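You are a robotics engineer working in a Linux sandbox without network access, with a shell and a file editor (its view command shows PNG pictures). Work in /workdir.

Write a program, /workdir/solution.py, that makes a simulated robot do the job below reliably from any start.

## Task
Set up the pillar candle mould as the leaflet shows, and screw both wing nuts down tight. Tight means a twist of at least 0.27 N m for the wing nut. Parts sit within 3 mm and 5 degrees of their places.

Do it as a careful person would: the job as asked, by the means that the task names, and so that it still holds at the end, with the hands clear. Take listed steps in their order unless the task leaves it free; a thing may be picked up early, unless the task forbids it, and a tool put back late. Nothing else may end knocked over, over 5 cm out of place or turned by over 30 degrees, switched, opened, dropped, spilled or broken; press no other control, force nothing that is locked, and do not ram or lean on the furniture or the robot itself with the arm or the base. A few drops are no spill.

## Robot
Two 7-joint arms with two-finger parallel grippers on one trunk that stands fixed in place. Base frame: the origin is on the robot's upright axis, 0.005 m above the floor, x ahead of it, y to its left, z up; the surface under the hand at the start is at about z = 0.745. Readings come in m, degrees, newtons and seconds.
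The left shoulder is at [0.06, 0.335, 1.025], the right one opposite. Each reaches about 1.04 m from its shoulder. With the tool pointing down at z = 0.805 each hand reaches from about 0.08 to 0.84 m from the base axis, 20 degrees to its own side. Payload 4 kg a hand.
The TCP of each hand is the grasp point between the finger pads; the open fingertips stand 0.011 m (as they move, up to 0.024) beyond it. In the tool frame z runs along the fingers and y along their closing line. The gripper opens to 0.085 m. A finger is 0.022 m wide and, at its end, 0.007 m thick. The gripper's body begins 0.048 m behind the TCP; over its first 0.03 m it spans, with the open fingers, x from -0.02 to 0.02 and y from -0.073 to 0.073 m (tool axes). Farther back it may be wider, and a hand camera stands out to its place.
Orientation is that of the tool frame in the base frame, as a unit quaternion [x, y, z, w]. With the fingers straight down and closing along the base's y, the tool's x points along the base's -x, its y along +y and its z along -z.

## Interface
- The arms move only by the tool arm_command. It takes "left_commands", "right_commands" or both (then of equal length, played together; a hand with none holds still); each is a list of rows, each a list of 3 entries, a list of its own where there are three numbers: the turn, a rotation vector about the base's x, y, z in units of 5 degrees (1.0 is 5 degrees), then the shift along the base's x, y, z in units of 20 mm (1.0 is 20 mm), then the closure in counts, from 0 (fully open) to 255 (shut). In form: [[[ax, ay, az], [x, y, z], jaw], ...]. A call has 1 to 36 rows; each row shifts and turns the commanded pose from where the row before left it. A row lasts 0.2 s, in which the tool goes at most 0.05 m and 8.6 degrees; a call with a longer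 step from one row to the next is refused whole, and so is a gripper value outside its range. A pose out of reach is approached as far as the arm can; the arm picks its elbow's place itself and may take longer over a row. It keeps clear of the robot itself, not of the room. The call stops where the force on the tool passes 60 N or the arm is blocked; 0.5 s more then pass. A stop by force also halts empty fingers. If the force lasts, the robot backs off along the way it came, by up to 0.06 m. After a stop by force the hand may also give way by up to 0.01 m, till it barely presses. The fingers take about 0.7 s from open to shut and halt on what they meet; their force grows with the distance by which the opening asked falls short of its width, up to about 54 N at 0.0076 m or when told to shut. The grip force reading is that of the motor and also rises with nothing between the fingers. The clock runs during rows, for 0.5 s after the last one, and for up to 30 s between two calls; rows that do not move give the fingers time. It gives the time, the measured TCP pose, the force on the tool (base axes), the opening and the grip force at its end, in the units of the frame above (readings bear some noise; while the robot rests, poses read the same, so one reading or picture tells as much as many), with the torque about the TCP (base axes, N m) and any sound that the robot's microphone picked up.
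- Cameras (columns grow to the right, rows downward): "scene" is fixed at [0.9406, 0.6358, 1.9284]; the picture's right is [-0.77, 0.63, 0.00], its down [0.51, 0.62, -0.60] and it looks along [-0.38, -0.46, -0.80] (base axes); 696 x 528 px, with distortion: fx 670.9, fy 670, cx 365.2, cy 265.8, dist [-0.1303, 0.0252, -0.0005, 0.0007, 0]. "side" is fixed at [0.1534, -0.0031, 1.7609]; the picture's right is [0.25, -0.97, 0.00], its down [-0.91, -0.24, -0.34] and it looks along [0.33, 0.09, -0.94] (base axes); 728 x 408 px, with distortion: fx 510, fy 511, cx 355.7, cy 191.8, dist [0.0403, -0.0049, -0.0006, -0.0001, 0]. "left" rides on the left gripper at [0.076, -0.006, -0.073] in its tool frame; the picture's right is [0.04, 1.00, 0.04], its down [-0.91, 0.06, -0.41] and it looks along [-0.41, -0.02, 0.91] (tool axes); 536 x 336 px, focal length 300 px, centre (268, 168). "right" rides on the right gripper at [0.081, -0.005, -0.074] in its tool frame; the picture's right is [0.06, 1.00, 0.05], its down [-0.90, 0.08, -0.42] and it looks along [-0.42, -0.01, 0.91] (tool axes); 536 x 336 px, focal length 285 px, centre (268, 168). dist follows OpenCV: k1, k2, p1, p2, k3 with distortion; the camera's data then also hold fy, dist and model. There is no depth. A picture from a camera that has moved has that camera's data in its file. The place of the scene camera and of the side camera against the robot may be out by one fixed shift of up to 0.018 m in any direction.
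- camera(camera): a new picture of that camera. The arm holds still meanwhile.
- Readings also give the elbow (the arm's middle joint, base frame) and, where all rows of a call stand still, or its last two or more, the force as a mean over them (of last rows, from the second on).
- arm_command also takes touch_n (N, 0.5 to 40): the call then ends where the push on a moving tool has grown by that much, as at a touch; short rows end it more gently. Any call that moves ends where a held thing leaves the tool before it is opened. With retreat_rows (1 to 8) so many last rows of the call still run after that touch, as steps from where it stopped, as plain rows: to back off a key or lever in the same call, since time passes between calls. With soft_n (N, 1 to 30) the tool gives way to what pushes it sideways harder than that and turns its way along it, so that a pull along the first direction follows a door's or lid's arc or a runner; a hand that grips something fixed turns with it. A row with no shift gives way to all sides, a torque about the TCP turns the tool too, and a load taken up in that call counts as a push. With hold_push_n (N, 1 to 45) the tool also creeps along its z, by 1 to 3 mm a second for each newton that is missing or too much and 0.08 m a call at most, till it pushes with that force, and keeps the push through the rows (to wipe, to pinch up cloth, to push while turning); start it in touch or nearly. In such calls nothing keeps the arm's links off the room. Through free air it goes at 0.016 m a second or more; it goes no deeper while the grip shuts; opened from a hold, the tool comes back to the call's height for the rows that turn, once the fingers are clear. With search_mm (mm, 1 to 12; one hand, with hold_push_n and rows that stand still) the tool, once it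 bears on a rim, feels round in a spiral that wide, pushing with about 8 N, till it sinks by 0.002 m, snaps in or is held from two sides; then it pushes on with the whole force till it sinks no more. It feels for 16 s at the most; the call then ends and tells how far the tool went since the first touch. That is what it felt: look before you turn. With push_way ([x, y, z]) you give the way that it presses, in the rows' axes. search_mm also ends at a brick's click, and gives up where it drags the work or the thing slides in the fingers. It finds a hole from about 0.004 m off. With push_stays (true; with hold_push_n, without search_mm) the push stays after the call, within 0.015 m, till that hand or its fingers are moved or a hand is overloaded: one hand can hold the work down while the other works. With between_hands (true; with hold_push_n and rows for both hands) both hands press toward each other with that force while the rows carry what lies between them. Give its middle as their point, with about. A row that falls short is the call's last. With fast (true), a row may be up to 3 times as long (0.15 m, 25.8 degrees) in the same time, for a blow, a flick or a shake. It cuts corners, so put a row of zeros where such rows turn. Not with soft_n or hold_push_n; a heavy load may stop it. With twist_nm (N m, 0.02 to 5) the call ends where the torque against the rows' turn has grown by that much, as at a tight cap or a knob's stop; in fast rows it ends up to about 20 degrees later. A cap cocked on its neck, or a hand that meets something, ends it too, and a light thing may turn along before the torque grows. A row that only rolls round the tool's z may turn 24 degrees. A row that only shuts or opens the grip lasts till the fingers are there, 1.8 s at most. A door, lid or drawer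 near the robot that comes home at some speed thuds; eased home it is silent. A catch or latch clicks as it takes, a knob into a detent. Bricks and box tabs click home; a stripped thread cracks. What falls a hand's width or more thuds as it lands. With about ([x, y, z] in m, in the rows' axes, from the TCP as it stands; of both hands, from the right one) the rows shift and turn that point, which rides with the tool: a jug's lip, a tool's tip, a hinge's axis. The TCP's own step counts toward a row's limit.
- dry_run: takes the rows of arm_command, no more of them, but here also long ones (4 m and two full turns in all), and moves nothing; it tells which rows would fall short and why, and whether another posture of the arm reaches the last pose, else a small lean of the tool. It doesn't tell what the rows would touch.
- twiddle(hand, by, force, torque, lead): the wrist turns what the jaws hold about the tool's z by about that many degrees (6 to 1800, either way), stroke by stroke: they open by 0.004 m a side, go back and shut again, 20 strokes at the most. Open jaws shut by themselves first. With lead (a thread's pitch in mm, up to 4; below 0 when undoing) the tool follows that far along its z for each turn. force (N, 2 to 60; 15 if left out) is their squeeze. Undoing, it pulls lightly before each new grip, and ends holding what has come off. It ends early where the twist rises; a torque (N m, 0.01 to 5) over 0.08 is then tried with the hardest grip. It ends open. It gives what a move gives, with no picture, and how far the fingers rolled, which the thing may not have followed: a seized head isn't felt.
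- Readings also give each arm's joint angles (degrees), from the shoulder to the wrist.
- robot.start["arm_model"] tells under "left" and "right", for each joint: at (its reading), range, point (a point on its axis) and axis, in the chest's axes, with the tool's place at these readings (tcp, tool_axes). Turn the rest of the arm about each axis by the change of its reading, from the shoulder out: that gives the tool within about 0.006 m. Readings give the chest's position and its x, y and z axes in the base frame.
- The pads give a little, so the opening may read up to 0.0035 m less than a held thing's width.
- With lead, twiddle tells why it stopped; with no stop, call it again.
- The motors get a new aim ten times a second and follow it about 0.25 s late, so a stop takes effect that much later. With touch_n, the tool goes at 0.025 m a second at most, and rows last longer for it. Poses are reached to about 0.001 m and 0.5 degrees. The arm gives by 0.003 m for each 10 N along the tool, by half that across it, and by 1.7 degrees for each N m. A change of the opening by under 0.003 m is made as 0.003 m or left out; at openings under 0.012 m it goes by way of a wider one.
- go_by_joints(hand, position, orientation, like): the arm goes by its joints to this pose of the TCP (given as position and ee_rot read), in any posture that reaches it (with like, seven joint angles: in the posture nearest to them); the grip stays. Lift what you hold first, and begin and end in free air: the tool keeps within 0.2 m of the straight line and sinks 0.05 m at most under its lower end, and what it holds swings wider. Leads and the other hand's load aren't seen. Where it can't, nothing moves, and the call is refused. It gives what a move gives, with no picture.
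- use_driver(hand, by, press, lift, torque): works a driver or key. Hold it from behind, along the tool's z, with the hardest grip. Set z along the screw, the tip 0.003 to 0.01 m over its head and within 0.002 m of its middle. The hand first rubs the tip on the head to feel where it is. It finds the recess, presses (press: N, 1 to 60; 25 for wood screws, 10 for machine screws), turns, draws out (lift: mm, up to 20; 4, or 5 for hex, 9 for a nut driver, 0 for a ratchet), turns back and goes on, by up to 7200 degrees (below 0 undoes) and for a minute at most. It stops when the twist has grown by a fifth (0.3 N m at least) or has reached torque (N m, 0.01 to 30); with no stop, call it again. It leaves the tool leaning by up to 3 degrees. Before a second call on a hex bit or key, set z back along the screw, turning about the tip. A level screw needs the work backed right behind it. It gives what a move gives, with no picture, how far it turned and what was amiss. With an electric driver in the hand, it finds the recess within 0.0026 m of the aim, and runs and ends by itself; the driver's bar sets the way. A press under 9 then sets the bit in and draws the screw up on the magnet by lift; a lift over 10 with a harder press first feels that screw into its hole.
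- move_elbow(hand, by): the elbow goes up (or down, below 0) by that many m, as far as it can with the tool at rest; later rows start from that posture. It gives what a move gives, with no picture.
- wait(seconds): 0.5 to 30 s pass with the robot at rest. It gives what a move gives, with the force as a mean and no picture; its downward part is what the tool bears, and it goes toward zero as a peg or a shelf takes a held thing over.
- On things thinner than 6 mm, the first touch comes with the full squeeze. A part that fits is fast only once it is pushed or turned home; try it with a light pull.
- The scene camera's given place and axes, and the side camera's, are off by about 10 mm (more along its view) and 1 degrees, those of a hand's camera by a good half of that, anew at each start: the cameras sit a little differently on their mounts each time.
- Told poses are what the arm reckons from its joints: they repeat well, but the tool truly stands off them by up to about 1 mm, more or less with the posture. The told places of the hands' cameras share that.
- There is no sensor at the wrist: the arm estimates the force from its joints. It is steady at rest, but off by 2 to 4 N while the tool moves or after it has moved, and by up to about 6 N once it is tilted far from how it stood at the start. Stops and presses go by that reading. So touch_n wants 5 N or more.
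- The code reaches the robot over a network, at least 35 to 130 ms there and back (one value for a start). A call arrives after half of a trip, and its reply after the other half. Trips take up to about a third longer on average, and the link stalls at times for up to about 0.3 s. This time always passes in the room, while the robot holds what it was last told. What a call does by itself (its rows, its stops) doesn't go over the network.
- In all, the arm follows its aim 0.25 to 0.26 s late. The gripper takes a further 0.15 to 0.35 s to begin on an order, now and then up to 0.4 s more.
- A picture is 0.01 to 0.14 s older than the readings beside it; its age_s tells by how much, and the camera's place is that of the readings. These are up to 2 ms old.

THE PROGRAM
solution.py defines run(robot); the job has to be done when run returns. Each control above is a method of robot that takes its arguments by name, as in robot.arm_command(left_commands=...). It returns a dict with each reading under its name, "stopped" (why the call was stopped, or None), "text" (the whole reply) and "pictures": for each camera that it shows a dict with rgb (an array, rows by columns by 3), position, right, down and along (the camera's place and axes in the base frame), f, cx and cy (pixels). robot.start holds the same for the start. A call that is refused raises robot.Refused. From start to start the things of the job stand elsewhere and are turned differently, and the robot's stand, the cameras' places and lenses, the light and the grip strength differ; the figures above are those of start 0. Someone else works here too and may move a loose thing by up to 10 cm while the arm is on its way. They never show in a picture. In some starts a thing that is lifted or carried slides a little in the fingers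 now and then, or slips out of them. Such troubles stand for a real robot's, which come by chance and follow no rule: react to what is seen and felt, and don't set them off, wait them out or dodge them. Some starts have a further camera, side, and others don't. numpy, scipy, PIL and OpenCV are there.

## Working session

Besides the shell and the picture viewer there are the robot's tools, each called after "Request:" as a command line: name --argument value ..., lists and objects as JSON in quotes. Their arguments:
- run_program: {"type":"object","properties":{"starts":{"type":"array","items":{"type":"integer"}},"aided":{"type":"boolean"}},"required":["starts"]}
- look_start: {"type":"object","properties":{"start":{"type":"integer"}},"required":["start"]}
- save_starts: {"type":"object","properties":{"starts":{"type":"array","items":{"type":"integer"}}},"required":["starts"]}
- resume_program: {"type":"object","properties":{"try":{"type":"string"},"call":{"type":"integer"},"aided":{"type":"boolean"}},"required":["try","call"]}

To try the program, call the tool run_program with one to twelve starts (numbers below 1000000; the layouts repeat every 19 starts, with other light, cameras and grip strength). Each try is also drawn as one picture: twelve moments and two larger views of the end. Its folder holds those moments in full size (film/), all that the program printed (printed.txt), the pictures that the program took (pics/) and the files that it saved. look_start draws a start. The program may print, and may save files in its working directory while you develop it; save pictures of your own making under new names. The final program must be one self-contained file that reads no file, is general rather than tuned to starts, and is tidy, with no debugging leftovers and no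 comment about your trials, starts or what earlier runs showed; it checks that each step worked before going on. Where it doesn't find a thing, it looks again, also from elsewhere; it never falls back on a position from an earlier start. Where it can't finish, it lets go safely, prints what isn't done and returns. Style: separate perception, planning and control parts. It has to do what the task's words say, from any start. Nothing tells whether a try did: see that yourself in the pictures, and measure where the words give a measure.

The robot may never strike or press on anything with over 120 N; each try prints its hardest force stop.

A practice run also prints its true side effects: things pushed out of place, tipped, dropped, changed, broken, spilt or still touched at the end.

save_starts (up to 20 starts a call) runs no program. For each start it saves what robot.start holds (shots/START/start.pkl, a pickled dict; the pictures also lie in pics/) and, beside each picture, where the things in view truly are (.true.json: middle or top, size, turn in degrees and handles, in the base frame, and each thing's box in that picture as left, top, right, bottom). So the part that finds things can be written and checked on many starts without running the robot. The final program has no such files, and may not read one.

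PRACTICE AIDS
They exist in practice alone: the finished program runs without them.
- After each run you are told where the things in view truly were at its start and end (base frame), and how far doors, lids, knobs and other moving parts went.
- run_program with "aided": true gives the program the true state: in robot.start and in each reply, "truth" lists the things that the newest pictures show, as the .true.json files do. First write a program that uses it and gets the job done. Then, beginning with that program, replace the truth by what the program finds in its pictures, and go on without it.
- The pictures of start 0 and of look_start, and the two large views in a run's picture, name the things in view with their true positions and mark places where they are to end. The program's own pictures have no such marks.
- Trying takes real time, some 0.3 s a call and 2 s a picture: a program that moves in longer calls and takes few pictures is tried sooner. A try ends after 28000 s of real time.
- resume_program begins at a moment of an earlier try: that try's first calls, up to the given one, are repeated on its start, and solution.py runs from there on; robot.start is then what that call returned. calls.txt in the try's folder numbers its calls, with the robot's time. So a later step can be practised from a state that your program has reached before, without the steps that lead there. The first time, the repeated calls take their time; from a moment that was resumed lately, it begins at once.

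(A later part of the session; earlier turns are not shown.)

```bash
cd /workdir && cat dev/src/c_parts.py dev/src/d1_fit.py
```

```text
# ======================================================================
# Models: the kit, the gripper and the furniture, in millimetres
# ======================================================================

POST_X, STUD_TOP, BAR_TOP, PITCH, BOARD = 62.0, 131.0, 122.0, 1.25, 11.5


def base_shape():
    shape = Shape(3).prism(*block(170, 96, (0, 12))).circle(0, 22.2, 12)
    shape.loop(oblong(80.6, 74.6, 20)).loop(oblong(80.6, 74.6, 12))
    shape.loop(oblong(60.6, 54.6, 20)).loop(oblong(57, 51, 12))
    for side in (-1, 1):
        x = side * POST_X
        shape.solid(*block((side * 28.3, side * 40.3), 74.6, (12, 20)))
        shape.solid(*block(80.6, (side * 25.3, side * 37.3), (12, 20)))
        shape.solid(ring(10, 12, 8) + X * x, ring(10, 17, 8) + X * x)
        shape.rod(x, (7.5, 7.5), (17, 112)).circle(x, 7.5, 112)
        shape.rod(x, (3.95, 3.95), (112, STUD_TOP - 1)).circle(x, 3, STUD_TOP)
    return shape


def pin_shape():
    shape = Shape(2).rod(0, (21.1, 21.1), (0, 3)).circle(0, 21.1, 3)
    return shape.rod(0, (2, 2), (3, 113.5)).rod(0, (2, 0.7), (113.5, 118))


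def half_shape():
    def rim(x, y, z):
        return np.array([[0, -y, z], [x, -y, z], [x, y, z], [0, y, z]], float)

    shape = Shape(3).solid(*block((18, 22), 50, (0, 96.4))).solid(*block((18, 28), 50, (0, 44.8)))
    arc = np.array([heading(angle) * 18 for angle in np.linspace(-90, 90, 11)])
    for a, b in zip(arc, arc[1:]):
        wall = np.array([a, [20.7, a[1], 0], [20.7, b[1], 0], b])
        shape.solid(wall, wall + Z * 99.8)
    for line in (rim(20.7, 23.7, 99.8), rim(22, 25, 96.4), rim(28, 25, 0), arc, arc + Z * 99.8):
        shape.lines(line[:-1], line[1:])
    for side in (-1, 1):
        y, lip = side * 25, side * 18
        shape.solid(*block((0, 22), (lip, y), (0, 96.4))).solid(*block((0, 20.7), (lip, side * 23.7), (96, 99.8)))
        shape.lines([[0, y, 0], [0, lip, 0], [22, y, 44.8], [28, y, 0]],
                    [[0, y, 96.4], [0, lip, 99.8], [22, y, 96.4], [28, y, 44.8]])
    return shape.loop(oblong((22, 28), 50, 44.8))


def band_shape():
    shape = Shape(3).lines(*block(51.2, 57.2, (0, 22)))
    for side, z in ((-1, 0), (1, 22)):
        shape.solid(*block((side * 22.6, side * 25.6), 57.2, (0, 22)))
        shape.solid(*block(51.2, (side * 25.6, side * 28.6), (0, 22)))
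        shape.loop(oblong(51.2, 57.2, z)).loop(oblong(45.2, 51.2, z))
    return shape


def bar_shape():
    shape = Shape(3).prism(*block(152, 20, (0, 10))).circle(0, 3.9, 10)
    return shape.circle(POST_X, 5.7, 10).circle(-POST_X, 5.7, 10)


def nut_shape():
    shape = Shape(1.4).rod(0, (8.5, 7), (0, 11))
    shape.circle(0, 8.5, 0).circle(0, 5, 0).circle(0, 7, 11).circle(0, 4.2, 11)
    wing = np.array([[6.7, 0, 12], [11.1, 0, 20], [16, 0, 21.9], [19.5, 0, 19.1], [19.5, 0, 13.2],
                     [13, 0, 4], [7.9, 0, 2.5]])
    for side in (-1, 1):
        shape.prism(wing * [side, 1, 1] - Y * 1.7, wing * [side, 1, 1] + Y * 1.7)
    return shape


def fingertip(width):
    """How far the fingertips stand beyond the TCP at this opening, both in metres."""
    return np.sqrt(0.05715 ** 2 - (width / 2 - 0.005) ** 2) - 0.0321


def pad_outline(width_mm, y):
    tip = fingertip(width_mm * MM) / MM
    return np.array([[-11, y, tip - 37.5], [-11, y, tip - 3.2], [-8.3, y, tip],
                     [8.3, y, tip], [11, y, tip - 3.2], [11, y, tip - 37.5]])


@lru_cache(maxsize=None)
def fingers_shape(width_mm):
    """Both fingers with their linkage; only the pads have edges to be seen."""
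    shape, inner, tip = Shape(3), width_mm / 2, fingertip(width_mm * MM) / MM
    for side in (-1, 1):
        face, back = (pad_outline(width_mm, side * (inner + depth)) for depth in (0.2, 6.9))
        shape.solid(face, back).lines(face[:-1], face[1:]).lines(back[3:5], back[4:]).lines(face[3::2], back[3::2])
        levels = [oblong(x, (side * y0, side * y1), z) for x, y0, y1, z in (
            (20, inner + 6, inner + 12, tip - 4), (22, inner + 6, inner + 17, tip - 36),
            (28, inner + 2, inner + 31, tip - 36), (40, inner + 2, inner + 33, tip - 44), (40, 5, 72, -78))]
        for low, high in ((0, 1), (2, 3), (3, 4)):
            shape.solid(levels[low], levels[high])
    return shape


def fingers(width):
    return fingers_shape(round(width / MM * 4) / 4)


def palm_shape():
    """The gripper's body and the wrist, with the cameras on them."""
    shape = Shape(8).solid(*block(40, 40, (-78, -48))).solid(oblong(64, 80, -62), oblong(76, 90, -100))
    shape.solid(ring(42, -100, 10), ring(42, -135, 10)).solid(ring(48, -135, 10), ring(48, -250, 10))
    shape.solid(ring(48, -250, 10), ring(60, -360, 10))
    shape.solid(*block((58, 106), 54, (-118, -70))).solid(*block((-55, 70), 40, (-125, -80)))
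    return shape.solid(*block((30, 94), 92, (-168, -138)))


def leaflet_shape():
    """A sheet that leans back on its stand; the origin is the middle of its lower edge, x points behind it."""
    side = np.array([[0, 0, 0], [123, 0, 265], [193, 0, 0]], float)
    left, right = side + Y * 210, side - Y * 210
    return Shape(8).solid(left, right).loop(np.array([left[0], left[1], right[1], right[0]]))


def sticks_shape(length, width):
    """The two sticks that keep the bar off a wooden board of this size."""
    shape = Shape(3)
    for side in (-width, width):
        shape.prism(*block((0.18 * length, 0.394 * length), (0.136 * side, 0.168 * side), (BOARD, BOARD + 8)))
    return shape


PALM = palm_shape()


@dataclass
class Hold:
    """Two opposite faces to grip: the point between them, the closing line and their distance (mm).

    The fingertips reach past the point by one of the depths and stand aside by one of the offsets, best first.
    """
    point: tuple
    closing: np.ndarray
    width: float
    depths: tuple
    offsets: tuple = (0,)
    cost: float = 0.0


@dataclass
class Kind:
    """One kind of part: how it may lie, how it is held, and its seats on the base with the way down into them."""
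    name: str
    shape: Shape
    lies: list
    holds: list
    seats: list
    entry: float
    symmetries: list
    squeeze: float = 10 * MM
    slack: float = 0.0

    def resting(self, attitude):
        """The pose in this attitude with the middle over the origin and the lowest point on its level."""
        return shift(-np.r_[apply(attitude, self.shape.middle)[:2], apply(attitude, self.shape.skin)[:, 2].min()]) @ attitude

    def body(self, pose, *doubt):
        return Body(self.name, self.shape, Belief(pose, *doubt))


def make_kit(scale):
    """The parts in the order of the leaflet."""
    def seat(x, z, yaw=0):
        return turn(Z, yaw) @ shift(np.array([x, 0, z]) * mm)

    mm, upright = scale * MM, np.eye(4)
    any_yaw = [turn(Z, yaw) for yaw in range(0, 360, 30)]
    any_side = [upright, turn(X, 180), turn(Y, 180), turn(Z, 180)]
    kinds = [
        Kind("pin", pin_shape().scaled(scale), [upright, turn(X, 100)],
             [Hold((0, 0, 92), X, 4, (14, 6, 3)), Hold((0, 0, 60), X, 4, (10, 6), cost=1)],
             [seat(0, 8)], 12 * mm, any_yaw),
        Kind("half", half_shape().scaled(scale),
             [upright, turn(Y, -90), turn(Y, 93), turn(X, 90), turn(X, -90), turn(X, 180)],
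             [Hold((12.5, 0, 80), Y, 50, (14, 8)), Hold((11, 0, 80), X, 22, (14, 22), (0, 14, -14), cost=3)],
             [seat(0.3, 12), seat(0.3, 12, 180)], 8 * mm, [upright]),
        Kind("band", band_shape().scaled(scale), [upright, turn(X, 90), turn(Y, 90)],
             [Hold((0, 0, 11), Y, 57.2, (5, 0), (0, 8, -8)), Hold((0, 0, 11), X, 51.2, (5, 0), (0, 8, -8), cost=0.5)],
             [seat(0, 56.8)], 55 * mm, any_side, squeeze=5 * MM),
        Kind("bar", bar_shape().scaled(scale), [upright, turn(X, 90)],
             [Hold((x, 0, 5), Y, 20, (3.8, 2), cost=abs(x) / 15) for x in (0, 14, -14, 37, -37)]
             + [Hold((0, 0, 5), Z, 10, (3.8, 0), cost=3)],
             [seat(0, 112)], 19 * mm, any_side, slack=35),
        Kind("nut", nut_shape().scaled(scale), [upright, turn(X, 114), turn(X, 95), turn(X, 135)],
             [Hold((0, 0, 16), X, 39, (10, 6, 3.5, 2), (0, 4, -4, 7, -7))],
             [seat(POST_X, BAR_TOP), seat(POST_X, BAR_TOP, 180)], 9 * mm, [upright, turn(Z, 180)], slack=20)]
    return {kind.name: kind for kind in kinds}


# ======================================================================
# Perception: shapes are fitted to the edges in the hand cameras' pictures
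# ======================================================================

HALO = {"fingers": 0.7, "board": -1.5, "sticks": -0.5}


class Belief:
    """A pose that pictures may correct, with the doubt about it (mm, degrees) in the axes that it is given in."""

    def __init__(self, pose, place=50.0, angle=50.0):
        self.pose = self.prior = pose
        self.place, self.angle = place, angle

    def doubt(self):
        return np.r_[np.broadcast_to(self.place, 3) * MM, np.radians(np.broadcast_to(self.angle, 3))]

    def drift(self):
        return np.r_[self.pose[:3, 3] - self.prior[:3, 3], twist_of(self.pose @ inverse(self.prior))[3:]]

    def correct(self, twist):
        self.pose = about(self.pose[:3, 3], nudge(twist)) @ self.pose


@dataclass(eq=False)
class Body:
    """A thing at rest in the base frame or, while it is held, in the tool frame."""
    kind: str
    shape: Shape
    belief: Belief
    held: bool = False

    @property
    def pose(self):
        return self.belief.pose

    @property
    def middle(self):
        return apply(self.pose, self.shape.middle)

    def at(self, pose, *doubt, held=False):
        return Body(self.kind, self.shape, Belief(pose, *doubt), held)


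def camera_pose(picture):
    axes = Rotation.from_matrix(np.c_[picture["right"], picture["down"], picture["along"]]).as_matrix()
    return pose_of(axes, picture["position"])


class View:
    """A picture of a hand's camera. The mount is the camera's pose on the tool, the stance the tool's."""

    def __init__(self, picture, mount, width):
        self.rgb, self.mount = picture["rgb"], mount
        self.focal, self.centre = picture["f"], np.array([picture["cx"], picture["cy"]]) - 0.5
        self.stance = Belief(camera_pose(picture) @ inverse(mount.prior), 0.4, 0.06)
        self.fingers = Body("fingers", fingers(width), Belief(np.eye(4)), held=True)
        rows, columns = np.indices(self.rgb.shape[:2])
        rise = np.linalg.inv(self.lens)[2]
        self.downward = columns * rise[0] + rows * rise[1] + rise[2] < -0.1

    @property
    def pose(self):
        return self.stance.pose @ self.mount.pose

    @property
    def lens(self):
        """From a ray in the base frame's axes to its pixel, in homogeneous form."""
        return np.r_[np.c_[np.eye(2) * self.focal, self.centre], [Z]] @ self.pose[:3, :3].T

    def pose_of(self, body):
        return self.stance.pose @ body.pose if body.held else body.pose

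    def project(self, points):
        local = apply(inverse(self.pose), points)
        depth = np.maximum(local[..., 2], 1e-3)
        return local[..., :2] / depth[..., None] * self.focal + self.centre, depth

    def frames(self, pixels, margin=3):
        return ((pixels > margin) & (pixels < np.array(self.rgb.shape[1::-1]) - 1 - margin)).all(axis=-1)

    def shows(self, points, others):
        """Which points are in the picture and not behind the other bodies."""
        shown = self.frames(self.project(points)[0])
        for other in others:
            local = inverse(self.pose_of(other))
            shown[shown] = ~other.shape.hides(apply(local, self.pose[:3, 3]), apply(local, points[shown]),
                                              HALO.get(other.kind, 0.3) * MM)
        return shown

    def silhouette(self, bodies, grown=0):
        """Which pixels the bodies cover."""
        mask = np.zeros(self.rgb.shape[:2], np.uint8)
        for body in bodies:
            for corners in body.shape.corners:
                pixels, depth = self.project(apply(self.pose_of(body), corners))
                if depth.min() > 0.01:
                    cv2.fillConvexPoly(mask, cv2.convexHull(np.round(pixels).astype(np.int32)), 1)
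        return cv2.dilate(mask, disc(grown)) > 0

    def outline(self, body, others=(), sparse=False):
        """The body's edge points that show: places, pixels and the edges' normals in the picture."""
        pose = self.pose_of(body)
        eye = apply(inverse(pose), self.pose[:3, 3])
        points, tangents = body.shape.sketch_from(eye) if sparse else body.shape.edges_from(eye)
        points, tangents = apply(pose, points), tangents @ pose[:3, :3].T
        pixels, depth = self.project(points)
        along = self.project(points + tangents * 1e-4)[0] - pixels
        shown = np.linalg.norm(along, axis=1) * depth / self.focal > 0.3e-4
        shown &= self.shows(points, [other for other in (*others, self.fingers) if other is not body])
        return points[shown], pixels[shown], unit(along[shown]) @ np.array([[0, 1], [-1, 0]])

    def find_edges(self, pixels, normals, reach):
        """For each pixel the way along its normal to the likeliest edge, and that edge's clarity (0 to 1)."""
        if not len(pixels):
            return np.zeros(0), np.zeros(0)
        steps = np.arange(-reach - 1.5, reach + 1.6, 0.5)
        places = pixels[:, None] + steps[:, None] * normals[:, None]
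        sideways = (normals @ np.array([[0, 1.5], [-1.5, 0]]))[:, None]
        profile = sum(sample(smoothed(self), places + k * sideways) for k in (-1, 0, 1)) / 3
        slope = np.linalg.norm(profile[:, 4:] - profile[:, :-4], axis=2)
        before, here, after = slope[:, :-2], slope[:, 1:-1], slope[:, 2:]
        offsets = steps[3:-3] + 0.25 * (after - before) / np.maximum(2 * here - before - after, 1e-6)
        floor = 4 + 0.06 * profile.mean(axis=(1, 2))[:, None]
        clarity = np.where((here >= before) & (here > after), np.clip(1 - floor / (here + 1e-6), 0, 1), 0)
        merit = clarity * here ** 0.3 * np.exp(-1.5 * (steps[3:-3] / reach) ** 2)
        best = np.arange(len(pixels)), merit.argmax(axis=1)
        return np.where(clarity[best] > 0, offsets[best], 0), clarity[best]


@lru_cache(maxsize=12)
def smoothed(view):
    return cv2.GaussianBlur(view.rgb.astype(np.float32), (0, 0), 0.6)


def sample(image, pixels):
    return cv2.remap(image, pixels.astype(np.float32), None, cv2.INTER_LINEAR, borderMode=cv2.BORDER_REPLICATE)


@lru_cache(maxsize=10)
def edge_maps(view):
    """For each of eight directions, how near each pixel is to a clear edge with that normal."""
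    image = smoothed(view)
    gx, gy = (cv2.Sobel(image, -1, dx, 1 - dx, scale=1 / 8) for dx in (1, 0))
    cos, sin = (cv2.GaussianBlur(term.sum(axis=2), (0, 0), 0.7) for term in (gx * gx - gy * gy, 2 * gx * gy))
    strength, angle = np.sqrt((gx * gx + gy * gy).sum(axis=2)), np.arctan2(sin, cos) / 2
    pixels, normals = np.indices(angle.shape)[::-1].transpose(1, 2, 0), np.dstack([np.cos(angle), np.sin(angle)])
    crest = (strength >= sample(strength, pixels + normals)) & (strength >= sample(strength, pixels - normals))
    clarity = crest * np.clip(1.3 - 1.3 * (2.5 + 0.03 * image.mean(axis=2)) / (strength + 1e-6), 0, 1)
    maps = np.zeros((8, *angle.shape), np.float32)
    for i in range(8):
        own = clarity * np.clip(1.6 - abs((angle * 8 / np.pi - i + 4) % 8 - 4), 0, 1)
        maps[i, 1:-1, 1:-1] = np.max([share * cv2.dilate(own, disc(radius))
                                      for radius, share in enumerate((1, 0.85, 0.5, 0.2))], axis=0)[1:-1, 1:-1]
    return maps - 0.6 * maps.mean(axis=0)


def disc(radius):
    return cv2.getStructuringElement(cv2.MORPH_ELLIPSE, (2 * int(radius) + 1,) * 2)


def lattice(reach, step):
    """The points of a square grid about the origin."""
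    line = np.arange(-(reach // step), reach // step + 1) * step
    return np.stack(np.meshgrid(line, line), axis=-1).reshape(-1, 2)


def edge_support(view, columns, rows, normals):
    """The evidence that edges with these normals pass through the pixels, summed along the last axis."""
    maps = edge_maps(view)
    _, height, width = maps.shape
    layers = np.round(np.arctan2(normals[:, 1], normals[:, 0]) * 8 / np.pi).astype(np.int32) % 8
    columns, rows = (np.clip(at + 0.5, 0, size - 1).astype(np.int32) for at, size in ((columns, width), (rows, height)))
    return maps.take((layers * height + rows) * width + columns).sum(axis=-1)


def match_edges(view, pixels, normals, reach):
    """As View.find_edges; beyond a reach of 8 pixels the outline is first slid as a whole."""
    if reach <= 8 or len(pixels) < 10:
        return view.find_edges(pixels, normals, min(reach, 8))
    slides, few = lattice(reach, 2), slice(None, None, len(pixels) // 150 + 1)
    support = edge_support(view, *(pixels[few].T[:, None] + slides.T[..., None]), normals[few])
    support = ndimage.gaussian_filter(support.reshape(int(np.sqrt(len(slides))), -1), 0.8).ravel()
    slide = slides[(support * (1 - 0.15 * (slides ** 2).sum(axis=1) / reach ** 2)).argmax()]
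    miss, clarity = view.find_edges(pixels + slide, normals, 6)
    return miss + normals @ slide, clarity


def fit(sightings, free, others=(), reaches=(8, 5, 3, 2, 2), sized=None):
    """Moves the free beliefs until the bodies' edges lie on those in the pictures.

    sightings are pairs of a view and a body. The body given as sized may also grow or
    shrink; the factor by which it did is returned.
    """
    column = {belief: slice(6 * i, 6 * i + 6) for i, belief in enumerate(free)}
    count, growth = 6 * len(free) + 1, 1.0
    for reach in reaches:
        rows, misses, weights = [], [], []
        for view, body in sightings:
            points, pixels, normals = view.outline(body, others)
            miss, clarity = match_edges(view, pixels, normals, reach)
            depth = view.project(points)[1]
            pull = np.c_[normals * view.focal, -((pixels - view.centre) * normals).sum(axis=1)]
            pull = pull / depth[:, None] @ view.pose[:3, :3].T
            links = [(view.mount, view.pose, -1), (body.belief, view.pose_of(body), 1)]
            if not body.held:
                links.append((view.stance, view.stance.pose, -1))
            row = np.zeros((len(points), count))
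            for belief, pose, sign in links:
                if belief in column:
                    axes = pose[:3, :3] @ belief.pose[:3, :3].T
                    row[:, column[belief]] = sign * np.c_[pull @ axes, np.cross(points - pose[:3, 3], pull) @ axes]
            if body is sized:
                row[:, -1] = ((points - body.pose[:3, 3]) * pull).sum(axis=1)
            rows.append(row)
            misses.append(miss)
            weights.append(clarity * min(1.0, 120 / (len(points) + 1)))
        rows, misses, weights = np.vstack(rows), np.concatenate(misses), np.concatenate(weights)
        stiffness = np.concatenate([belief.doubt() for belief in free] + [[0.05]]) ** -2
        drift = np.concatenate([belief.drift() for belief in free] + [[0]])
        change = np.zeros(count)
        for spread in np.geomspace(reach, max(0.5, reach / 5), 5):
            trust = weights / (1 + ((misses - rows @ change) / spread) ** 2) ** 1.5
            change = np.linalg.solve((rows.T * trust) @ rows + np.diag(stiffness),
                                     (rows.T * trust) @ misses - stiffness * drift)
        for belief in free:
            belief.correct(change[column[belief]])
        if sized:
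            sized.shape = sized.shape.scaled(1 + change[-1])
            growth *= 1 + change[-1]
    return growth


def agreement(views, body, others=()):
    """The share of the body's visible edges that the pictures bear out."""
    found = total = 0.0
    for view in views:
        _, pixels, normals = view.outline(body, others)
        miss, clarity = view.find_edges(pixels, normals, 3)
        found += (np.minimum(1, 2 * clarity) * np.exp(-0.5 * miss ** 2)).sum()
        total += len(miss)
    return found / (total + 10)
```

```bash
cd /workdir && cat dev/src/d2_table.py dev/src/d3_find.py
```

```text
class Plan:
    """A grid over the table, as seen from above."""

    STEP, CORNER, SIZE = 0.002, np.array([0.15, -0.9]), (430, 900)

    @classmethod
    def places(cls, cells):
        return cls.CORNER + np.asarray(cells) * cls.STEP

    @classmethod
    def at(cls, layer, places):
        cells = np.round((np.asarray(places)[..., :2] - cls.CORNER) / cls.STEP).astype(int)
        cells = np.clip(cells, 0, np.array(cls.SIZE) - 1)
        return layer[cells[..., 0], cells[..., 1]]

    @classmethod
    def homography(cls, view, height):
        """From a cell's column and row, on the level at this height, to the view's pixels."""
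        return view.lens @ np.c_[Y * cls.STEP, X * cls.STEP, np.r_[cls.CORNER, height] - view.pose[:3, 3]]

    @classmethod
    def laid_flat(cls, view, mask, height):
        """A picture's mask as it falls on the level at this height."""
        return cv2.warpPerspective((mask & view.downward).astype(np.uint8), cls.homography(view, height),
                                   cls.SIZE[::-1], flags=cv2.WARP_INVERSE_MAP | cv2.INTER_LINEAR) > 0

    @classmethod
    def around(cls, place, radius):
        return np.linalg.norm(cls.places(np.indices(cls.SIZE).transpose(1, 2, 0)) - place[:2], axis=2) < radius

    @classmethod
    def footprint(cls, bodies):
        mask = np.zeros(cls.SIZE, np.uint8)
        for body in bodies:
            cells = (apply(body.pose, np.vstack(body.shape.corners))[:, :2] - cls.CORNER) / cls.STEP
            cv2.fillConvexPoly(mask, cv2.convexHull(np.round(cells[:, ::-1]).astype(np.int32)), 1)
        return mask > 0


@lru_cache(maxsize=8)
def tints(view):
    """For each pixel the logarithms of red over green, of blue over green, and of green."""
    red, green, blue = np.log(cv2.GaussianBlur(smoothed(view), (0, 0), 0.8) + 6).transpose(2, 0, 1)
    return np.dstack([red - green, blue - green, green])


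@lru_cache(maxsize=8)
def materials(view):
    """Masks by colour. The table is the greenest of the common tints; the rest is told against it."""
    red, blue, green = tints(view).transpose(2, 0, 1)
    clear = ~view.silhouette([view.fingers], 12)
    lit = clear & (green > np.log(60))
    counts = np.histogram2d(red[lit], blue[lit], 121, [[-0.605, 0.605]] * 2)[0]
    counts = ndimage.gaussian_filter(counts, 1.5)
    common = np.argwhere((counts == ndimage.maximum_filter(counts, 7)) & (counts >= 0.25 * counts.max())) / 100 - 0.6
    tint = common[(common @ [1, 0.5]).argmin()]
    warmth, blueness = red - tint[0], blue - tint[1]
    table = clear & (np.hypot(warmth, blueness) < 0.07)
    light, other = green - np.median(green[table]), clear & ~table
    return {"table": table & (light > -0.5),
            "blue": other & (blueness - warmth > 0.13) & (blueness > 0.13),
            "dark": other & (light < -0.2) & (warmth > 0.07) & (warmth > blueness) & (blueness > -0.06),
            "wood": other & (light > -0.25) & (warmth > 0.12) & (warmth - blueness > 0.17)}


def largest_patch(mask, radius):
    """The largest patch of the mask once all that is narrower than twice the radius is gone."""
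    labels, count = ndimage.label(cv2.morphologyEx(mask.astype(np.uint8), cv2.MORPH_OPEN, disc(radius / Plan.STEP)))
    return labels == (np.bincount(labels.ravel())[1:].argmax() + 1 if count else -1)


def seen_as(material, views, height):
    return np.any([Plan.laid_flat(view, materials(view)[material], height) for view in views], axis=0)


def rectangle_of(patch):
    """Middle, sides and yaw of the rectangle on which most of the patch's rim lies."""
    def profiles(yaw):
        local = (rim - middle) @ turn(Z, yaw)[:2, :2]
        return np.array([ndimage.gaussian_filter1d(np.histogram(along, 500, (-0.25, 0.25))[0] * 1.0, 1.5)
                         for along in local.T])

    rim = Plan.places(np.argwhere(patch & ~ndimage.binary_erosion(patch)))
    middle = rim.mean(axis=0)
    yaw = max(np.arange(-45, 45, 0.25), key=lambda angle: (profiles(angle) ** 2).sum())
    ends = (profiles(yaw).reshape(2, 2, 250).argmax(axis=2) + [-250, 1]) * MM
    return middle + turn(Z, yaw)[:2, :2] @ ends.mean(axis=1), np.ptp(ends, axis=1), yaw


def find_board(material, views, height, covered):
    patch = largest_patch(ndimage.binary_fill_holes(seen_as(material, views, height + BOARD * MM) & covered), 0.02)
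    if patch.sum() * Plan.STEP ** 2 < 0.02:
        return None
    middle, sides, yaw = rectangle_of(patch)
    return Body("board", Shape(6).prism(*block(*sides / MM, (0, BOARD))), Belief(shift([*middle, height]) @ turn(Z, yaw)))


class Table:
    """The table's top as a mask of the plan, with the two boards on it."""

    def __init__(self, views, height):
        bare = seen_as("table", views, height)
        cells = np.argwhere(largest_patch(bare, 0.004))[:, ::-1].astype(np.int32)
        if not len(cells):
            raise Trouble("the table is not to be seen")
        self.height, self.top = height, cv2.fillConvexPoly(np.zeros(Plan.SIZE, np.uint8), cv2.convexHull(cells), 1) > 0
        self.dark, self.wood = (find_board(material, views, height, self.top & ~bare) for material in ("dark", "wood"))
        self.boards = [board for board in (self.dark, self.wood) if board]
        self.raised = Plan.footprint(self.boards)

    def ground(self, place):
        return self.height + BOARD * MM * Plan.at(self.raised, place)

    def seen_in(self, view):
        """The pixels that show the top or what stands before it."""
        return view.downward & (cv2.warpPerspective(self.top.astype(np.uint8), Plan.homography(view, self.height),
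                                                    view.rgb.shape[1::-1]) > 0)


LEVEL = (0.03, 0.03, 30)


def scan(views, model, poses, reach, step, others=()):
    """Slides the model over the level about each pose; gives the support and place for each, best first."""
    offsets = lattice(reach, step) @ np.eye(2, 3)
    support, counts = np.zeros((len(poses), len(offsets))), np.full(len(poses), 8)
    for view in views:
        eye, lens, free = view.pose[:3, 3], view.lens, unknown_pixels(view, tuple(others), 0)
        slides = (lens @ offsets.T).astype(np.float32)[..., None]
        for i, pose in enumerate(poses):
            points, tangents = model.shape.sketch_from((eye - pose[:3, 3]) @ pose[:3, :3])
            rays, leads = lens @ (apply(pose, points) - eye).T, lens @ pose[:3, :3] @ tangents.T
            pixels = rays[:2] / np.maximum(rays[2], MM)
            along = leads[:2] - pixels * leads[2]
            shown = view.frames(pixels.T) & (np.hypot(*along) > 0.3 * view.focal)
            shown[shown] = free[pixels[1, shown].astype(int), pixels[0, shown].astype(int)]
            u, v, depth = rays[:, None, shown].astype(np.float32) + slides
            support[i] += edge_support(view, u / depth, v / depth, np.c_[-along[1], along[0]][shown])
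            counts[i] += shown.sum()
    results = [(row.max() / count, shift(offsets[row.argmax()]) @ pose) for row, count, pose in zip(support, counts, poses)]
    return sorted(results, key=lambda result: -result[0])


@lru_cache(maxsize=24)
def unknown_pixels(view, known, margin):
    return ~view.silhouette(known, margin) & ~view.silhouette([view.fingers], 6)


def find_base(views, height):
    """The mould's base, roughly, as the blue patch that its edges fit best."""
    model, found = Body("base", base_shape(), None), []
    for view in views:
        blue = cv2.morphologyEx(seen_as("blue", [view], height).astype(np.uint8), cv2.MORPH_CLOSE, disc(8))
        _, _, sizes, middles = cv2.connectedComponentsWithStats(cv2.morphologyEx(blue, cv2.MORPH_OPEN, disc(15)))
        for middle in middles[1:][sizes[1:, cv2.CC_STAT_AREA] * Plan.STEP ** 2 > 0.008]:
            place = np.r_[Plan.places(middle[::-1]), height]
            poses = [shift(place + (place - view.pose[:3, 3]) * farther) @ turn(Z, yaw)
                     for farther in (0, 0.06) for yaw in range(0, 180, 4)]
            base = model.at(scan([view], model, poses, 0.036, 0.003)[0][1], 50, LEVEL)
            fit([(view, base)], [base.belief], reaches=(5, 3, 2))
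            found.append((agreement([view], base), base))
    merit, base = max(found, key=lambda pair: pair[0], default=(0, None))
    return base if merit > 0.45 else None


def calibrate(views, base, pads=False):
    """Fits the cameras' mounts and the base's pose and size to all views; gives the factor of the size."""
    views = [view for view in views if len(view.outline(base)[0]) > 100]
    free = [base.belief, *{view.mount: None for view in views}]
    sightings = [(view, base) for view in views]
    growth = fit(sightings, free, reaches=(40, 20, 10, 6, 4), sized=base)
    sightings += [(view, view.fingers) for view in views if pads]
    return growth * fit(sightings, free + [view.stance for view in views], reaches=(7, 5, 3, 2, 2), sized=base)


def find_fixture(views, model, poses, reach, step, others):
    """A thing that stands level within reach of one of the poses, and how well the pictures bear it out."""
    body = model.at(scan(views, model, poses, reach, step, others)[0][1], (50, 50, 0.5), LEVEL)
    fit([(view, body) for view in views], [body.belief], others, reaches=(6, 4, 3, 2))
    return body, agreement(views, body, others)


def find_leaflet(views, base):
    poses = [shift(base.pose[:3, 3] + [ahead, aside, 0]) @ turn(Z, yaw)
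             for ahead in (0.14, 0.26) for aside in (-0.12, 0, 0.12) for yaw in np.arange(-15, 15.1, 1.5)]
    return find_fixture(views, Body("leaflet", leaflet_shape(), None), poses, 0.061, 0.004, [base])


def find_sticks(views, board, others):
    sides, found = np.ptp(board.shape.bounds, axis=0)[:2] / MM, []
    for quarter in range(4):
        model = Body("sticks", sticks_shape(*np.roll(sides, quarter)), None)
        found.append(find_fixture(views, model, [board.pose @ turn(Z, 90 * quarter)], 6.1 * MM, MM, others))
    return max(found, key=lambda result: result[1])


def plain_pixels(view, area, leeway):
    """The pixels whose colour is like most of those in the area."""
    colours = tints(view)[area][::5]
    if len(colours) < 30:
        return area
    usual = abs(colours - np.median(colours, axis=0)) < [0.08, 0.08, 0.3]
    colours = colours[usual.all(axis=1)] if usual.all(axis=1).sum() > 10 else colours
    off = tints(view) - colours.mean(axis=0)
    return (off @ np.linalg.inv(np.cov(colours.T) + np.diag(leeway) ** 2) * off).sum(axis=2) < 16


@lru_cache(maxsize=12)
def oddities(view, table):
    """The pixels over the table that have neither its colour nor that of a board in their place."""
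    clear = ~view.silhouette([view.fingers], 6)
    odd = clear & table.seen_in(view)
    bare = odd & ~view.silhouette(table.boards, 4)
    odd &= ~plain_pixels(view, bare & materials(view)["table"], (0.01, 0.01, 0.07))
    for board in table.boards:
        whole = view.silhouette([board], 4)
        inner = cv2.erode(whole.astype(np.uint8), disc(12)) > 0
        odd &= ~(whole & plain_pixels(view, inner & clear, (0.012, 0.012, 0.06)))
    return cv2.morphologyEx(odd.astype(np.uint8), cv2.MORPH_OPEN, disc(1)) > 0


def unexplained(views, table, above, known):
    """The cells of the plan over which, so far above the table, most views show something unknown."""
    odd, seen = np.zeros(Plan.SIZE), np.zeros(Plan.SIZE)
    for view in views:
        unknown = unknown_pixels(view, tuple(known), 3)
        flat = Plan.laid_flat(view, oddities(view, table) & unknown, table.height + above).astype(np.uint8)
        near = cv2.dilate(cv2.morphologyEx(flat, cv2.MORPH_OPEN, disc(2)), disc((6 * MM + above / 2) / Plan.STEP)) > 0
        odd += near
        seen += near | Plan.laid_flat(view, unknown, table.height + above)
    return odd > 0.55 * seen


def overlap(views, body, table, others):
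    """How well the body's silhouette matches what is odd at and about it, from 0 to 1."""
    both = either = 0
    for view in views:
        free = unknown_pixels(view, tuple(other for other in others if other is not body), 3)
        margin = min(30, 0.015 * view.focal / view.project(body.middle)[1])
        own, odd = view.silhouette([body]) & free, oddities(view, table) & view.silhouette([body], margin) & free
        both, either = both + (own & odd).sum(), either + (own | odd).sum()
    return both / (either + 20)


def merit(views, body, table, others):
    """How surely the body is there, from 0 to 1."""
    return 0.65 * agreement(views, body, others) + 0.35 * overlap(views, body, table, others)


def search(kind, lies, views, table, others, region):
    """Candidates for a part whose middle is over the region of the plan, as (merit, body), best first."""
    tile, model, rough = 0.04, kind.body(None), []
    for rest in map(kind.resting, lies):
        above = apply(rest, kind.shape.middle)[2] + BOARD * MM / 2
        places = Plan.places(np.argwhere(region & unexplained(views, table, above, others)))
        radius = np.linalg.norm(apply(rest, kind.shape.skin)[:, :2], axis=1).max()
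        period = min([apart(same, np.eye(4))[1] for same in kind.symmetries[1:]
                      if tilt_of(rest @ same @ inverse(rest)) < 1], default=360)
        for place in np.unique(np.round(places / tile), axis=0) * tile:
            middle = np.r_[place, table.height + above]
            near = sorted((view for view in views if view.shows(middle + ring(tile / 2, 0, 4), [view.fingers]).all()),
                          key=lambda view: np.linalg.norm(view.pose[:3, 3] - middle))[:2]
            for ground in {table.ground(middle + corner) for corner in ring(tile * 0.7, 0, 8)} if near else ():
                poses = [shift([*place, ground]) @ turn(Z, yaw) @ rest
                         for yaw in np.arange(0, period, np.degrees(6 * MM / radius))]
                rough += scan(near, model, poses, tile / 2 + MM, 2.5 * MM, others)[:1]
    found = []
    for _, pose in sorted(rough, key=lambda result: -result[0])[:12]:
        body = kind.body(pose, (20, 20, 3), 15)
        fit([(view, body) for view in views], [body.belief], others, reaches=(5, 3, 2, 2))
        found.append((merit(views, body, table, others), body))
    return sorted(found, key=lambda result: -result[0])
```

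```bash
cd /workdir && cat dev/src/e_kinematics.py dev/src/f1_ways.py dev/src/g_arm.py dev/gather2.py dev/truthlib.py dev/load.py
```

```text
# ======================================================================
# Planning: postures, ways, views and grasps
# ======================================================================

class Kinematics:
    """Closed-form kinematics of one arm, with the elbow up."""

    TWISTS = np.arange(-105.0, 106.0, 15.0)

    def __init__(self, model, chest):
        points = np.array(model["point"] + [model["tcp"]])
        axes = unit(np.array(model["axis"]))
        tool = np.array(model["tool_axes"]).T
        for i, at in enumerate(model["at"]):
            back = turn(axes[i], -at)[:3, :3]
            points[i + 1:] = (points[i + 1:] - points[i]) @ back.T + points[i]
            axes[i + 1:] = axes[i + 1:] @ back.T
            tool = back @ tool
        self.signs = np.sign(axes.sum(axis=1))
        self.tool = np.round(tool)
        self.shoulder = np.r_[points[0, :2], points[1, 2]] + chest
        self.outward = np.sign(self.shoulder[1])
        self.offsets = points[2, 1] - points[0, 1], points[5, 1] - points[2, 1]
        self.upper, self.fore, self.hand = np.diff(points[[1, 3, 5, 7], 2])
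        self.limits = np.array(model["range"]) + [3, -3]
        self.limits[3, 0], self.limits[6] = 8, (-155, 155)
        self.elbow_room = 0.055

    def forward(self, joints):
        a = np.asarray(joints) * self.signs
        return (shift(self.shoulder) @ turn(Z, a[0]) @ turn(Y, a[1]) @ shift(Y * self.offsets[0]) @ turn(Z, a[2])
                @ shift(Y * self.offsets[1] + Z * self.upper) @ turn(Y, a[3]) @ shift(Z * self.fore)
                @ turn(Z, a[4]) @ turn(Y, a[5]) @ turn(Z, a[6]) @ pose_of(self.tool, Z * self.hand))

    def postures(self, tools):
        """Joints and discomfort (infinite out of reach) for each tool pose and each twist of the upper arm."""
        tools = np.asarray(tools)
        a, b = self.offsets
        wrist = (tools[:, :3, 3] - tools[:, :3, 2] * self.hand - self.shoulder)[:, None]
        t3 = np.broadcast_to(np.radians(self.TWISTS) * self.signs[2], (len(tools), len(self.TWISTS)))
        s3, c3 = np.sin(t3), np.cos(t3)
        rest = (wrist ** 2).sum(-1) - a * a - b * b - self.upper ** 2 - self.fore ** 2 - 2 * a * b * c3
        cos_part, sin_part = 2 * self.upper * self.fore, 2 * a * self.fore * s3
        with np.errstate(invalid="ignore"):
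            t4 = np.arctan2(sin_part, cos_part) + np.arccos(rest / np.hypot(cos_part, sin_part))
            out = self.fore * np.sin(t4)
            vx, vy, vz = out * c3 - b * s3, a + out * s3 + b * c3, self.upper + self.fore * np.cos(t4)
            t2 = np.arccos(wrist[..., 2] / np.hypot(vx, vz)) - np.arctan2(vx, vz)
            t1 = np.arctan2(wrist[..., 1], wrist[..., 0]) - np.arctan2(vy, vx * np.cos(t2) + vz * np.sin(t2))
            upper = self._turns(2, t1) @ self._turns(1, t2) @ self._turns(2, t3)
            m = np.swapaxes(upper @ self._turns(1, t4), -1, -2) @ (tools[:, None, :3, :3] @ self.tool.T)
            flip = np.where(abs(np.arctan2(m[..., 1, 2], m[..., 0, 2])) > 2, -1, 1)
            t5 = np.arctan2(flip * m[..., 1, 2], flip * m[..., 0, 2])
            t6 = flip * np.arccos(np.clip(m[..., 2, 2], -1, 1))
            t7 = np.arctan2(flip * m[..., 2, 1], -flip * m[..., 2, 0])
            joints = np.degrees(np.stack([t1, t2, t3, t4, t5, t6, t7], -1)) * self.signs
            return joints, self._discomfort(joints, upper[..., 2] * self.upper, wrist)

    def _discomfort(self, joints, elbow, wrist):
        margins = np.minimum(joints - self.limits[:, 0], self.limits[:, 1] - joints)
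        side = unit(np.cross(Z, wrist))
        swivel = np.degrees(np.arctan2((elbow * side).sum(-1), (elbow * np.cross(unit(wrist), side)).sum(-1)))
        discomfort = (((swivel * self.outward - 10) / 45) ** 2 + (joints[..., 6] / 200) ** 2
                      + 2 * (np.clip(1 - margins / 20, 0, 1) ** 2).sum(-1))
        elbow_out = elbow[..., 1] * self.outward
        possible = ((margins.min(-1) > 0) & (elbow_out < self.elbow_room) & (elbow[..., 2] > 0)
                    & (wrist[..., 0] > 0.05) & (abs(swivel) < 70) & (abs(joints[..., 0]) < 110))
        return np.where(possible, discomfort, np.inf)

    @staticmethod
    def _turns(axis, angles):
        i, j = (axis + 1) % 3, (axis + 2) % 3
        m = np.zeros(angles.shape + (3, 3))
        m[..., axis, axis] = 1
        m[..., i, i] = m[..., j, j] = np.cos(angles)
        m[..., j, i] = np.sin(angles)
        m[..., i, j] = -m[..., j, i]
        return m

    def solve(self, tools, near=None, stride=120.0):
        """The best posture for each tool pose and its cost, which counts the joints' way from near."""
        joints, cost = self.postures(tools)
        if near is not None:
            cost = cost + np.nan_to_num(abs(joints - near)).max(axis=-1) / stride
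        best = np.arange(len(joints)), cost.argmin(axis=1)
        return joints[best], cost[best]


DOWN = turn(Y, 180)


def touches(shape, pose, bodies, margin):
    """Whether the shape at this pose comes nearer than the margin to one of the bodies."""
    for body in bodies:
        local = inverse(body.pose) @ pose
        middle = apply(local, shape.middle)
        if np.linalg.norm(middle - np.clip(middle, *body.shape.bounds)) > shape.radius + margin:
            continue
        if (body.shape.distance(apply(local, shape.skin), margin) < margin
                or shape.distance(apply(inverse(local), body.shape.skin), margin) < margin):
            return True
    return False


def hand_is_clear(tool, width, bodies, margin, load=None):
    return not (touches(fingers(width), tool, bodies, margin) or touches(PALM, tool, bodies, margin + 3 * MM)
                or (load and touches(load.shape, tool @ load.pose, bodies, margin)))


def between(start, end, share):
    """A pose on the straight way from start to end."""
    return start @ nudge(twist_of(inverse(start) @ end) * share)


def line_is_clear(start, end, width, bodies, margin, load=None):
    count = int(apart(start, end)[0] / 0.015) + 1
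    return all(hand_is_clear(between(start, end, (i + 1) / count), width, bodies, margin, load) for i in range(count))


def within_reach(kinematics, tool):
    """The pose, leant toward the shoulder as little as the arm needs to reach it; None if no lean will do."""
    axis = unit(np.cross(tool[:3, 3] - kinematics.shoulder, Z))
    leant = [about(tool[:3, 3], turn(axis, angle)) @ tool for angle in (0, 2, 5, 9, 15, 24)]
    reached = np.isfinite(kinematics.solve(leant)[1])
    return leant[reached.argmax()] if reached.any() else None


def find_route(arm, goal, bodies):
    """The lowest clear way to the goal: straight up to one pose, by the joints to another, straight down."""
    kinematics = arm.kinematics
    posture = kinematics.solve([goal], arm.joints)[0][0]
    for level in np.arange(min(arm.aim[2, 3], goal[2, 3]), 1.25, 0.02):
        first, last = (pose if pose[2, 3] >= level else within_reach(kinematics, shift(Z * (level - pose[2, 3])) @ pose)
                       for pose in (arm.aim, goal))
        if first is None or last is None:
            break
        begin = arm.joints if first is arm.aim else kinematics.solve([first], arm.joints, stride=5)[0][0]
        end = posture if last is goal else kinematics.solve([last], posture, stride=5)[0][0]
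        way = np.linspace(begin, end, int(abs(end - begin).max() / 2.5) + 3)
        if all(hand_is_clear(kinematics.forward(joints), arm.width, bodies, 12 * MM, arm.load) for joints in way):
            if last is goal or line_is_clear(goal, last, arm.width, bodies, 0.5 * MM, arm.load):
                return first, last, end
    return None


@lru_cache(maxsize=None)
def viewing_attitudes():
    leans = [np.eye(4)] + [turn(heading(way), lean) for lean in (20, 40) for way in range(0, 360, 45)]
    return np.array([lean @ turn(Z, roll) @ DOWN for lean in leans for roll in range(0, 360, 30)])


def viewpoints(arm, target, distance, slant, bodies, earlier=(), asides=(-0.4, 0, 0.4), marks=None):
    """Clear tool poses, best first, from which the camera sees the target at about this distance and slant.

    They differ from the earlier views. The asides tell how far off the picture's middle the target may
    lie, and the marks are points that should not be hidden.
    """
    mount, tools, costs = arm.mount.pose, [], []
    for aside, stretch in itertools.product(asides, (1, 1.3, 1.7)):
        tool = viewing_attitudes().copy()
        ray = tool[:, :3, :3] @ mount[:3, :3] @ unit(np.array([aside, -0.1, 1]))
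        tool[:, :3, 3] = target - ray * distance * stretch - tool[:, :3, :3] @ mount[:3, 3]
        cost = ((np.degrees(np.arccos(-ray[:, 2])) - slant) / 15) ** 2 + 5 * (stretch - 1) + abs(aside) / 4
        for view in earlier:
            parallax = np.degrees(np.arccos(np.clip(ray @ unit(target - view.pose[:3, 3]), -1, 1)))
            cost += 8 * np.clip(1 - parallax / 50, 0, 1) ** 2
        tools.append(tool)
        costs.append(cost)
    tools, costs = np.concatenate(tools), np.concatenate(costs)
    costs += arm.kinematics.solve(tools, arm.joints, stride=60)[1]
    marks = target[None] if marks is None else marks
    queue = sorted((cost, False, i) for i, cost in enumerate(costs) if np.isfinite(cost))
    while queue:
        cost, checked, i = heapq.heappop(queue)
        if checked:
            yield tools[i]
        elif hand_is_clear(tools[i], arm.width, bodies, 16 * MM):
            eye, hidden = (tools[i] @ mount)[:3, 3], np.zeros(len(marks), bool)
            for body in bodies:
                local = inverse(body.pose)
                if body.shape.distance(apply(local, marks), MM) > -MM / 2:
                    hidden |= body.shape.hides(apply(local, eye), apply(local, marks), -2 * MM)
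            heapq.heappush(queue, (cost + 8 * hidden.mean(), True, i))


# ======================================================================
# Control: one arm with its gripper and camera
# ======================================================================

WIDE_OPEN = 0.085


class Dropped(Trouble):
    """The held part has left the fingers."""


class Arm:
    """aim is the tool pose last commanded, pose the measured one, load the body in the fingers."""

    def __init__(self, robot, side):
        self.robot, self.side = robot, side
        self.kinematics = Kinematics(robot.start["arm_model"][side], np.array(robot.start["chest position"]))
        self._read(robot.start)
        self.aim, self.opening, self.load = self.pose, self.width, None
        self.mount = Belief(inverse(self.pose) @ camera_pose(robot.camera(camera=side)["pictures"][side]), 7, 0.7)

    def _read(self, reply):
        def reading(name):
            return np.array(reply[f"{self.side}_{name}"], float)

        self.pose = pose_of(Rotation.from_quat(reading("ee_rot")).as_matrix(), reading("position"))
        self.force, self.torque, self.joints = reading("ft_force"), reading("ft_torque"), reading("joint angles")
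        self.width = float(reading("width"))

    def _note(self, reply, expected=False):
        """Takes in a move's reply and tells whether the move ended at the touch or twist that was asked for."""
        self._read(reply)
        why = reply["stopped"]
        if why:
            self.aim = self.pose
            if "left the tool" in why:
                raise Dropped("the part left the fingers")
            if not (expected and "asked" in why):
                raise Trouble(why)
        return bool(why)

    def _play(self, steps, **guard):
        jaw = float(np.clip((85.2 - self.opening / MM) / 0.336, 0, 255))
        rows = [[list(np.degrees(step[3:]) / 5), list(step[:3] / 0.02), jaw] for step in steps]
        return any(self._note(self.robot.arm_command(**{f"{self.side}_commands": rows[i:i + 36]}, **guard), bool(guard))
                   for i in range(0, len(rows), 36))

    def line(self, goal, pace=0.02, swing_pace=5.0, **guard):
        """Goes straight to the goal, by so much a row. Tells whether the guard ended the move early."""
        start, way = self.aim, goal[:3, 3] - self.aim[:3, 3]
        distance, angle = apart(start, goal)
        count = max(1, int(np.ceil(max(distance / pace, angle / swing_pace) - 1e-6)))
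        self.aim = goal
        if self._play([np.r_[way, twist_of(goal @ inverse(start))[3:]] / count] * count, **guard):
            if "touch_n" in guard:
                self.aim = between(start, goal, (self.pose[:3, 3] - start[:3, 3]) @ way / distance ** 2)
            return True
        return False

    def move(self, goal, pace=0.02):
        """Goes straight through free air and makes sure that it arrived."""
        self.line(goal, pace)
        distance, angle = apart(self.pose, goal)
        if distance > 6 * MM or angle > 4:
            self.aim = self.pose
            raise Trouble("the arm fell short of its aim")

    def jump(self, goal, joints):
        try:
            reply = self.robot.go_by_joints(hand=self.side, position=list(goal[:3, 3]), like=list(joints),
                                            orientation=list(Rotation.from_matrix(goal[:3, :3]).as_quat()))
        except self.robot.Refused as refusal:
            raise Trouble(f"the arm finds no way: {refusal}") from None
        self.aim = goal
        self._note(reply)

    def follow(self, route, goal):
        first, last, joints = route
        if first is not self.aim:
            self.move(first)
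        self.jump(last, joints)
        if last is not goal:
            self.move(goal)

    def pause(self, rows=1):
        self._play([np.zeros(6)] * rows)

    def set_opening(self, opening):
        if abs(opening - self.opening) > MM:
            self.opening = min(opening, WIDE_OPEN)
            self.pause()

    def look(self):
        self.pause()
        return View(self.robot.camera(camera=self.side)["pictures"][self.side], self.mount, self.width)


def run(robot):
    import time
    arms={h:Arm(robot,h) for h in('left','right')}; L,R=arms.values(); log=[]; seen={}
    def shoot(a,tag):
        a.pause(); r=robot.camera(camera=a.side); log.append(dict(tag=tag,side=a.side,pic=r['pictures'][a.side],width=a.width,pose=a.pose,truth=r['truth'],joints=a.joints))
        for t in r['truth']: seen[t['name'],tuple(t['centre'])]=t
        return View(r['pictures'][a.side],a.mount,a.width)
    def posture(a,q): a.jump(a.kinematics.forward(q),q)
    PARK=[0,-25,0,110,0,90,0]
    posture(R,[0,-10,0,100,0,60,0]); shoot(R,'survey')
    posture(L,[0,-10,0,100,0,60,0]); shoot(L,'survey')
    posture(R,[35,-5,0,95,0,47,0]); shoot(R,'survey'); posture(R,PARK)
    posture(L,[35,-5,0,95,0,47,0]); shoot(L,'survey')
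    for t in robot.start['truth']: seen[t['name'],tuple(t['centre'])]=t
    k=[t for t in seen.values() if t['name']=='mould base'][0]['size'][0]/0.17
    bodies=[b for b in (true_body(t,k) for t in seen.values()) if b]
    of=lambda kind:[b for b in bodies if b.kind==kind]
    base=of('base')[0]; z=base.pose[2,3]; boards=sorted(of('board'),key=lambda b:-b.pose[1,3])
    wall=max(0.46,apply(boards[0].pose,boards[0].shape.skin)[:,1].max()+0.03)
    bodies+= [Body('table',Shape(1e4).solid(*block(3000,3000,(-100,0))),Belief(shift(Z*z))),Body('wall',Shape(1e4).solid(*block(3000,(0,500),(0,3000))),Belief(shift(Y*wall)))]
    def views(a,b,tag,n,dist,slant,target=None,**k):
        V=[]
        for i in range(n):
            t0=time.process_time()
            for goal in itertools.islice(viewpoints(a,b.middle if target is None else target,dist,slant,bodies,V,**k),10):
                route=find_route(a,goal,bodies)
                if route: break
            else: print('no view',tag); continue
            t0=time.process_time()-t0
            try: a.follow(route,goal)
            except Trouble as e: print('TROUBLE',tag,e); continue
            V.append(shoot(a,tag))
    views(L,base,'base',4,0.23,30,asides=(0,))
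    views(L,boards[0],'board',2,0.33,20,target=boards[0].middle+Z*0.02,asides=(0,))
    for b in of('pin')+of('half'): views(L,b,b.kind,2,0.19,30)
    if L.aim[2,3]<1.04: L.move(within_reach(L.kinematics,shift(Z*(1.04-L.aim[2,3]))@L.aim))
    posture(L,PARK)
    views(R,base,'base',4,0.23,30,asides=(0,))
    views(R,boards[1],'board',2,0.33,20,target=boards[1].middle+Z*0.02,asides=(0,))
    for b in of('band')+of('bar')+of('nut'): views(R,b,b.kind,2,0.14 if b.kind=='nut' else 0.17,25)
    pickle.dump(dict(log=log,start=robot.start,mounts={h:a.mount.prior for h,a in arms.items()},truth=list(seen.values())),open('log.pkl','wb'))
import pickle
NAME={'base':'mould base','half':'mould half','pin':'wick pin','band':'clamp band','bar':'top bar','nut':'wing nut','leaflet':'mould leaflet'}
@lru_cache(None)
def true_shape(kind,k):
    return globals()[kind+'_shape']().scaled(k)
def true_body(t,k):
    kind={v:n for n,v in NAME.items()}.get(t['name'])
    if kind is None:
        if 'board' not in t['name']: return None
        return Body('board',Shape(8).prism(*block(t['size'][0]/MM,t['size'][1]/MM,(0,11))),Belief(shift(t['centre'][:2]+[t['foot_top_z'][0]])@turn(Z,t['yaw'])))
    s=true_shape(kind,1.0 if kind=='leaflet' else k)
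    return Body(kind,s,Belief(shift(t['centre'])@turn(Z,t['yaw']+(90 if kind=='leaflet' else 0))@turn(Y if kind in('half','bar') else X,t['tilt'])@shift(-s.middle)))
import sys,pickle,json,os,glob,time
sys.path.insert(0,'/workdir/dev')
for f in sorted(glob.glob('/workdir/dev/src/*.py')): exec(compile(open(f).read(),f,'exec'))
from mont import mont
np.set_printoptions(precision=2,suppress=True,linewidth=200)
def draw(v,bodies,k=3,pad=20,size=None,others=(),full=False):
    px=[v.outline(b,others)[1] for b in bodies]; P=np.vstack(px+[np.zeros((0,2))])
    if full: lo,hi=np.array([0,0]),np.array([536,336])
    elif not len(P): return np.zeros((10,10,3),'u1')
    else: lo=np.maximum(P.min(0)-pad,0).astype(int); hi=np.minimum(P.max(0)+pad,[535,335]).astype(int)
    if size: k=size/(hi-lo).max()
    im=cv2.resize(np.ascontiguousarray(v.rgb[lo[1]:hi[1],lo[0]:hi[0],::-1]),None,fx=k,fy=k,interpolation=cv2.INTER_CUBIC)
    for p in (P-lo+0.5)*k-0.5: cv2.circle(im,(int(p[0]*16),int(p[1]*16)),10,(0,255,0),-1,cv2.LINE_AA,4)
    return im
NAME={'base':'mould base','half':'mould half','pin':'wick pin','band':'clamp band','bar':'top bar','nut':'wing nut','leaflet':'mould leaflet'}
exec(open('/workdir/dev/truthlib.py').read())
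class NS:
    def __init__(s,**k): s.__dict__.update(k)
def dataset(s):
    d=pickle.load(open(glob.glob(f'/workdir/runs/0[12][890]_start{s}/log.pkl')[0] if s!=20 else '/workdir/runs/019_start20/log.pkl','rb'))
    mounts={h:Belief(m,7,0.7) for h,m in d['mounts'].items()}; views=[]
    for l in d['log']:
        v=View(l['pic'],mounts[l['side']],l['width']); v.tag=l['tag']; v.side=l['side']; v.truth=l['truth']; v.log=l; views.append(v)
    k=[t for t in d['truth'] if t['name']=='mould base'][0]['size'][0]/0.17
    return NS(views=views,mounts=mounts,k=k,truth=d['truth'],start=d['start'],bodies=[b for b in (true_body(t,k) for t in d['truth']) if b],
              of=lambda tag,side=None:[v for v in views if v.tag==tag and side in(None,v.side)])
def calibrated(s):
    D=dataset(s); c=pickle.load(open(f'/workdir/dev/cal/{s}.pkl','rb'))
    for h,m in D.mounts.items(): m.pose=c['mounts'][h]
    D.scale=c['k']; D.base=Body('base',true_shape('base',c['k']),Belief(c['base'])); D.z=c['base'][2,3]
    D.true=lambda kind:[b for b in D.bodies if b.kind==kind]
    return D
```

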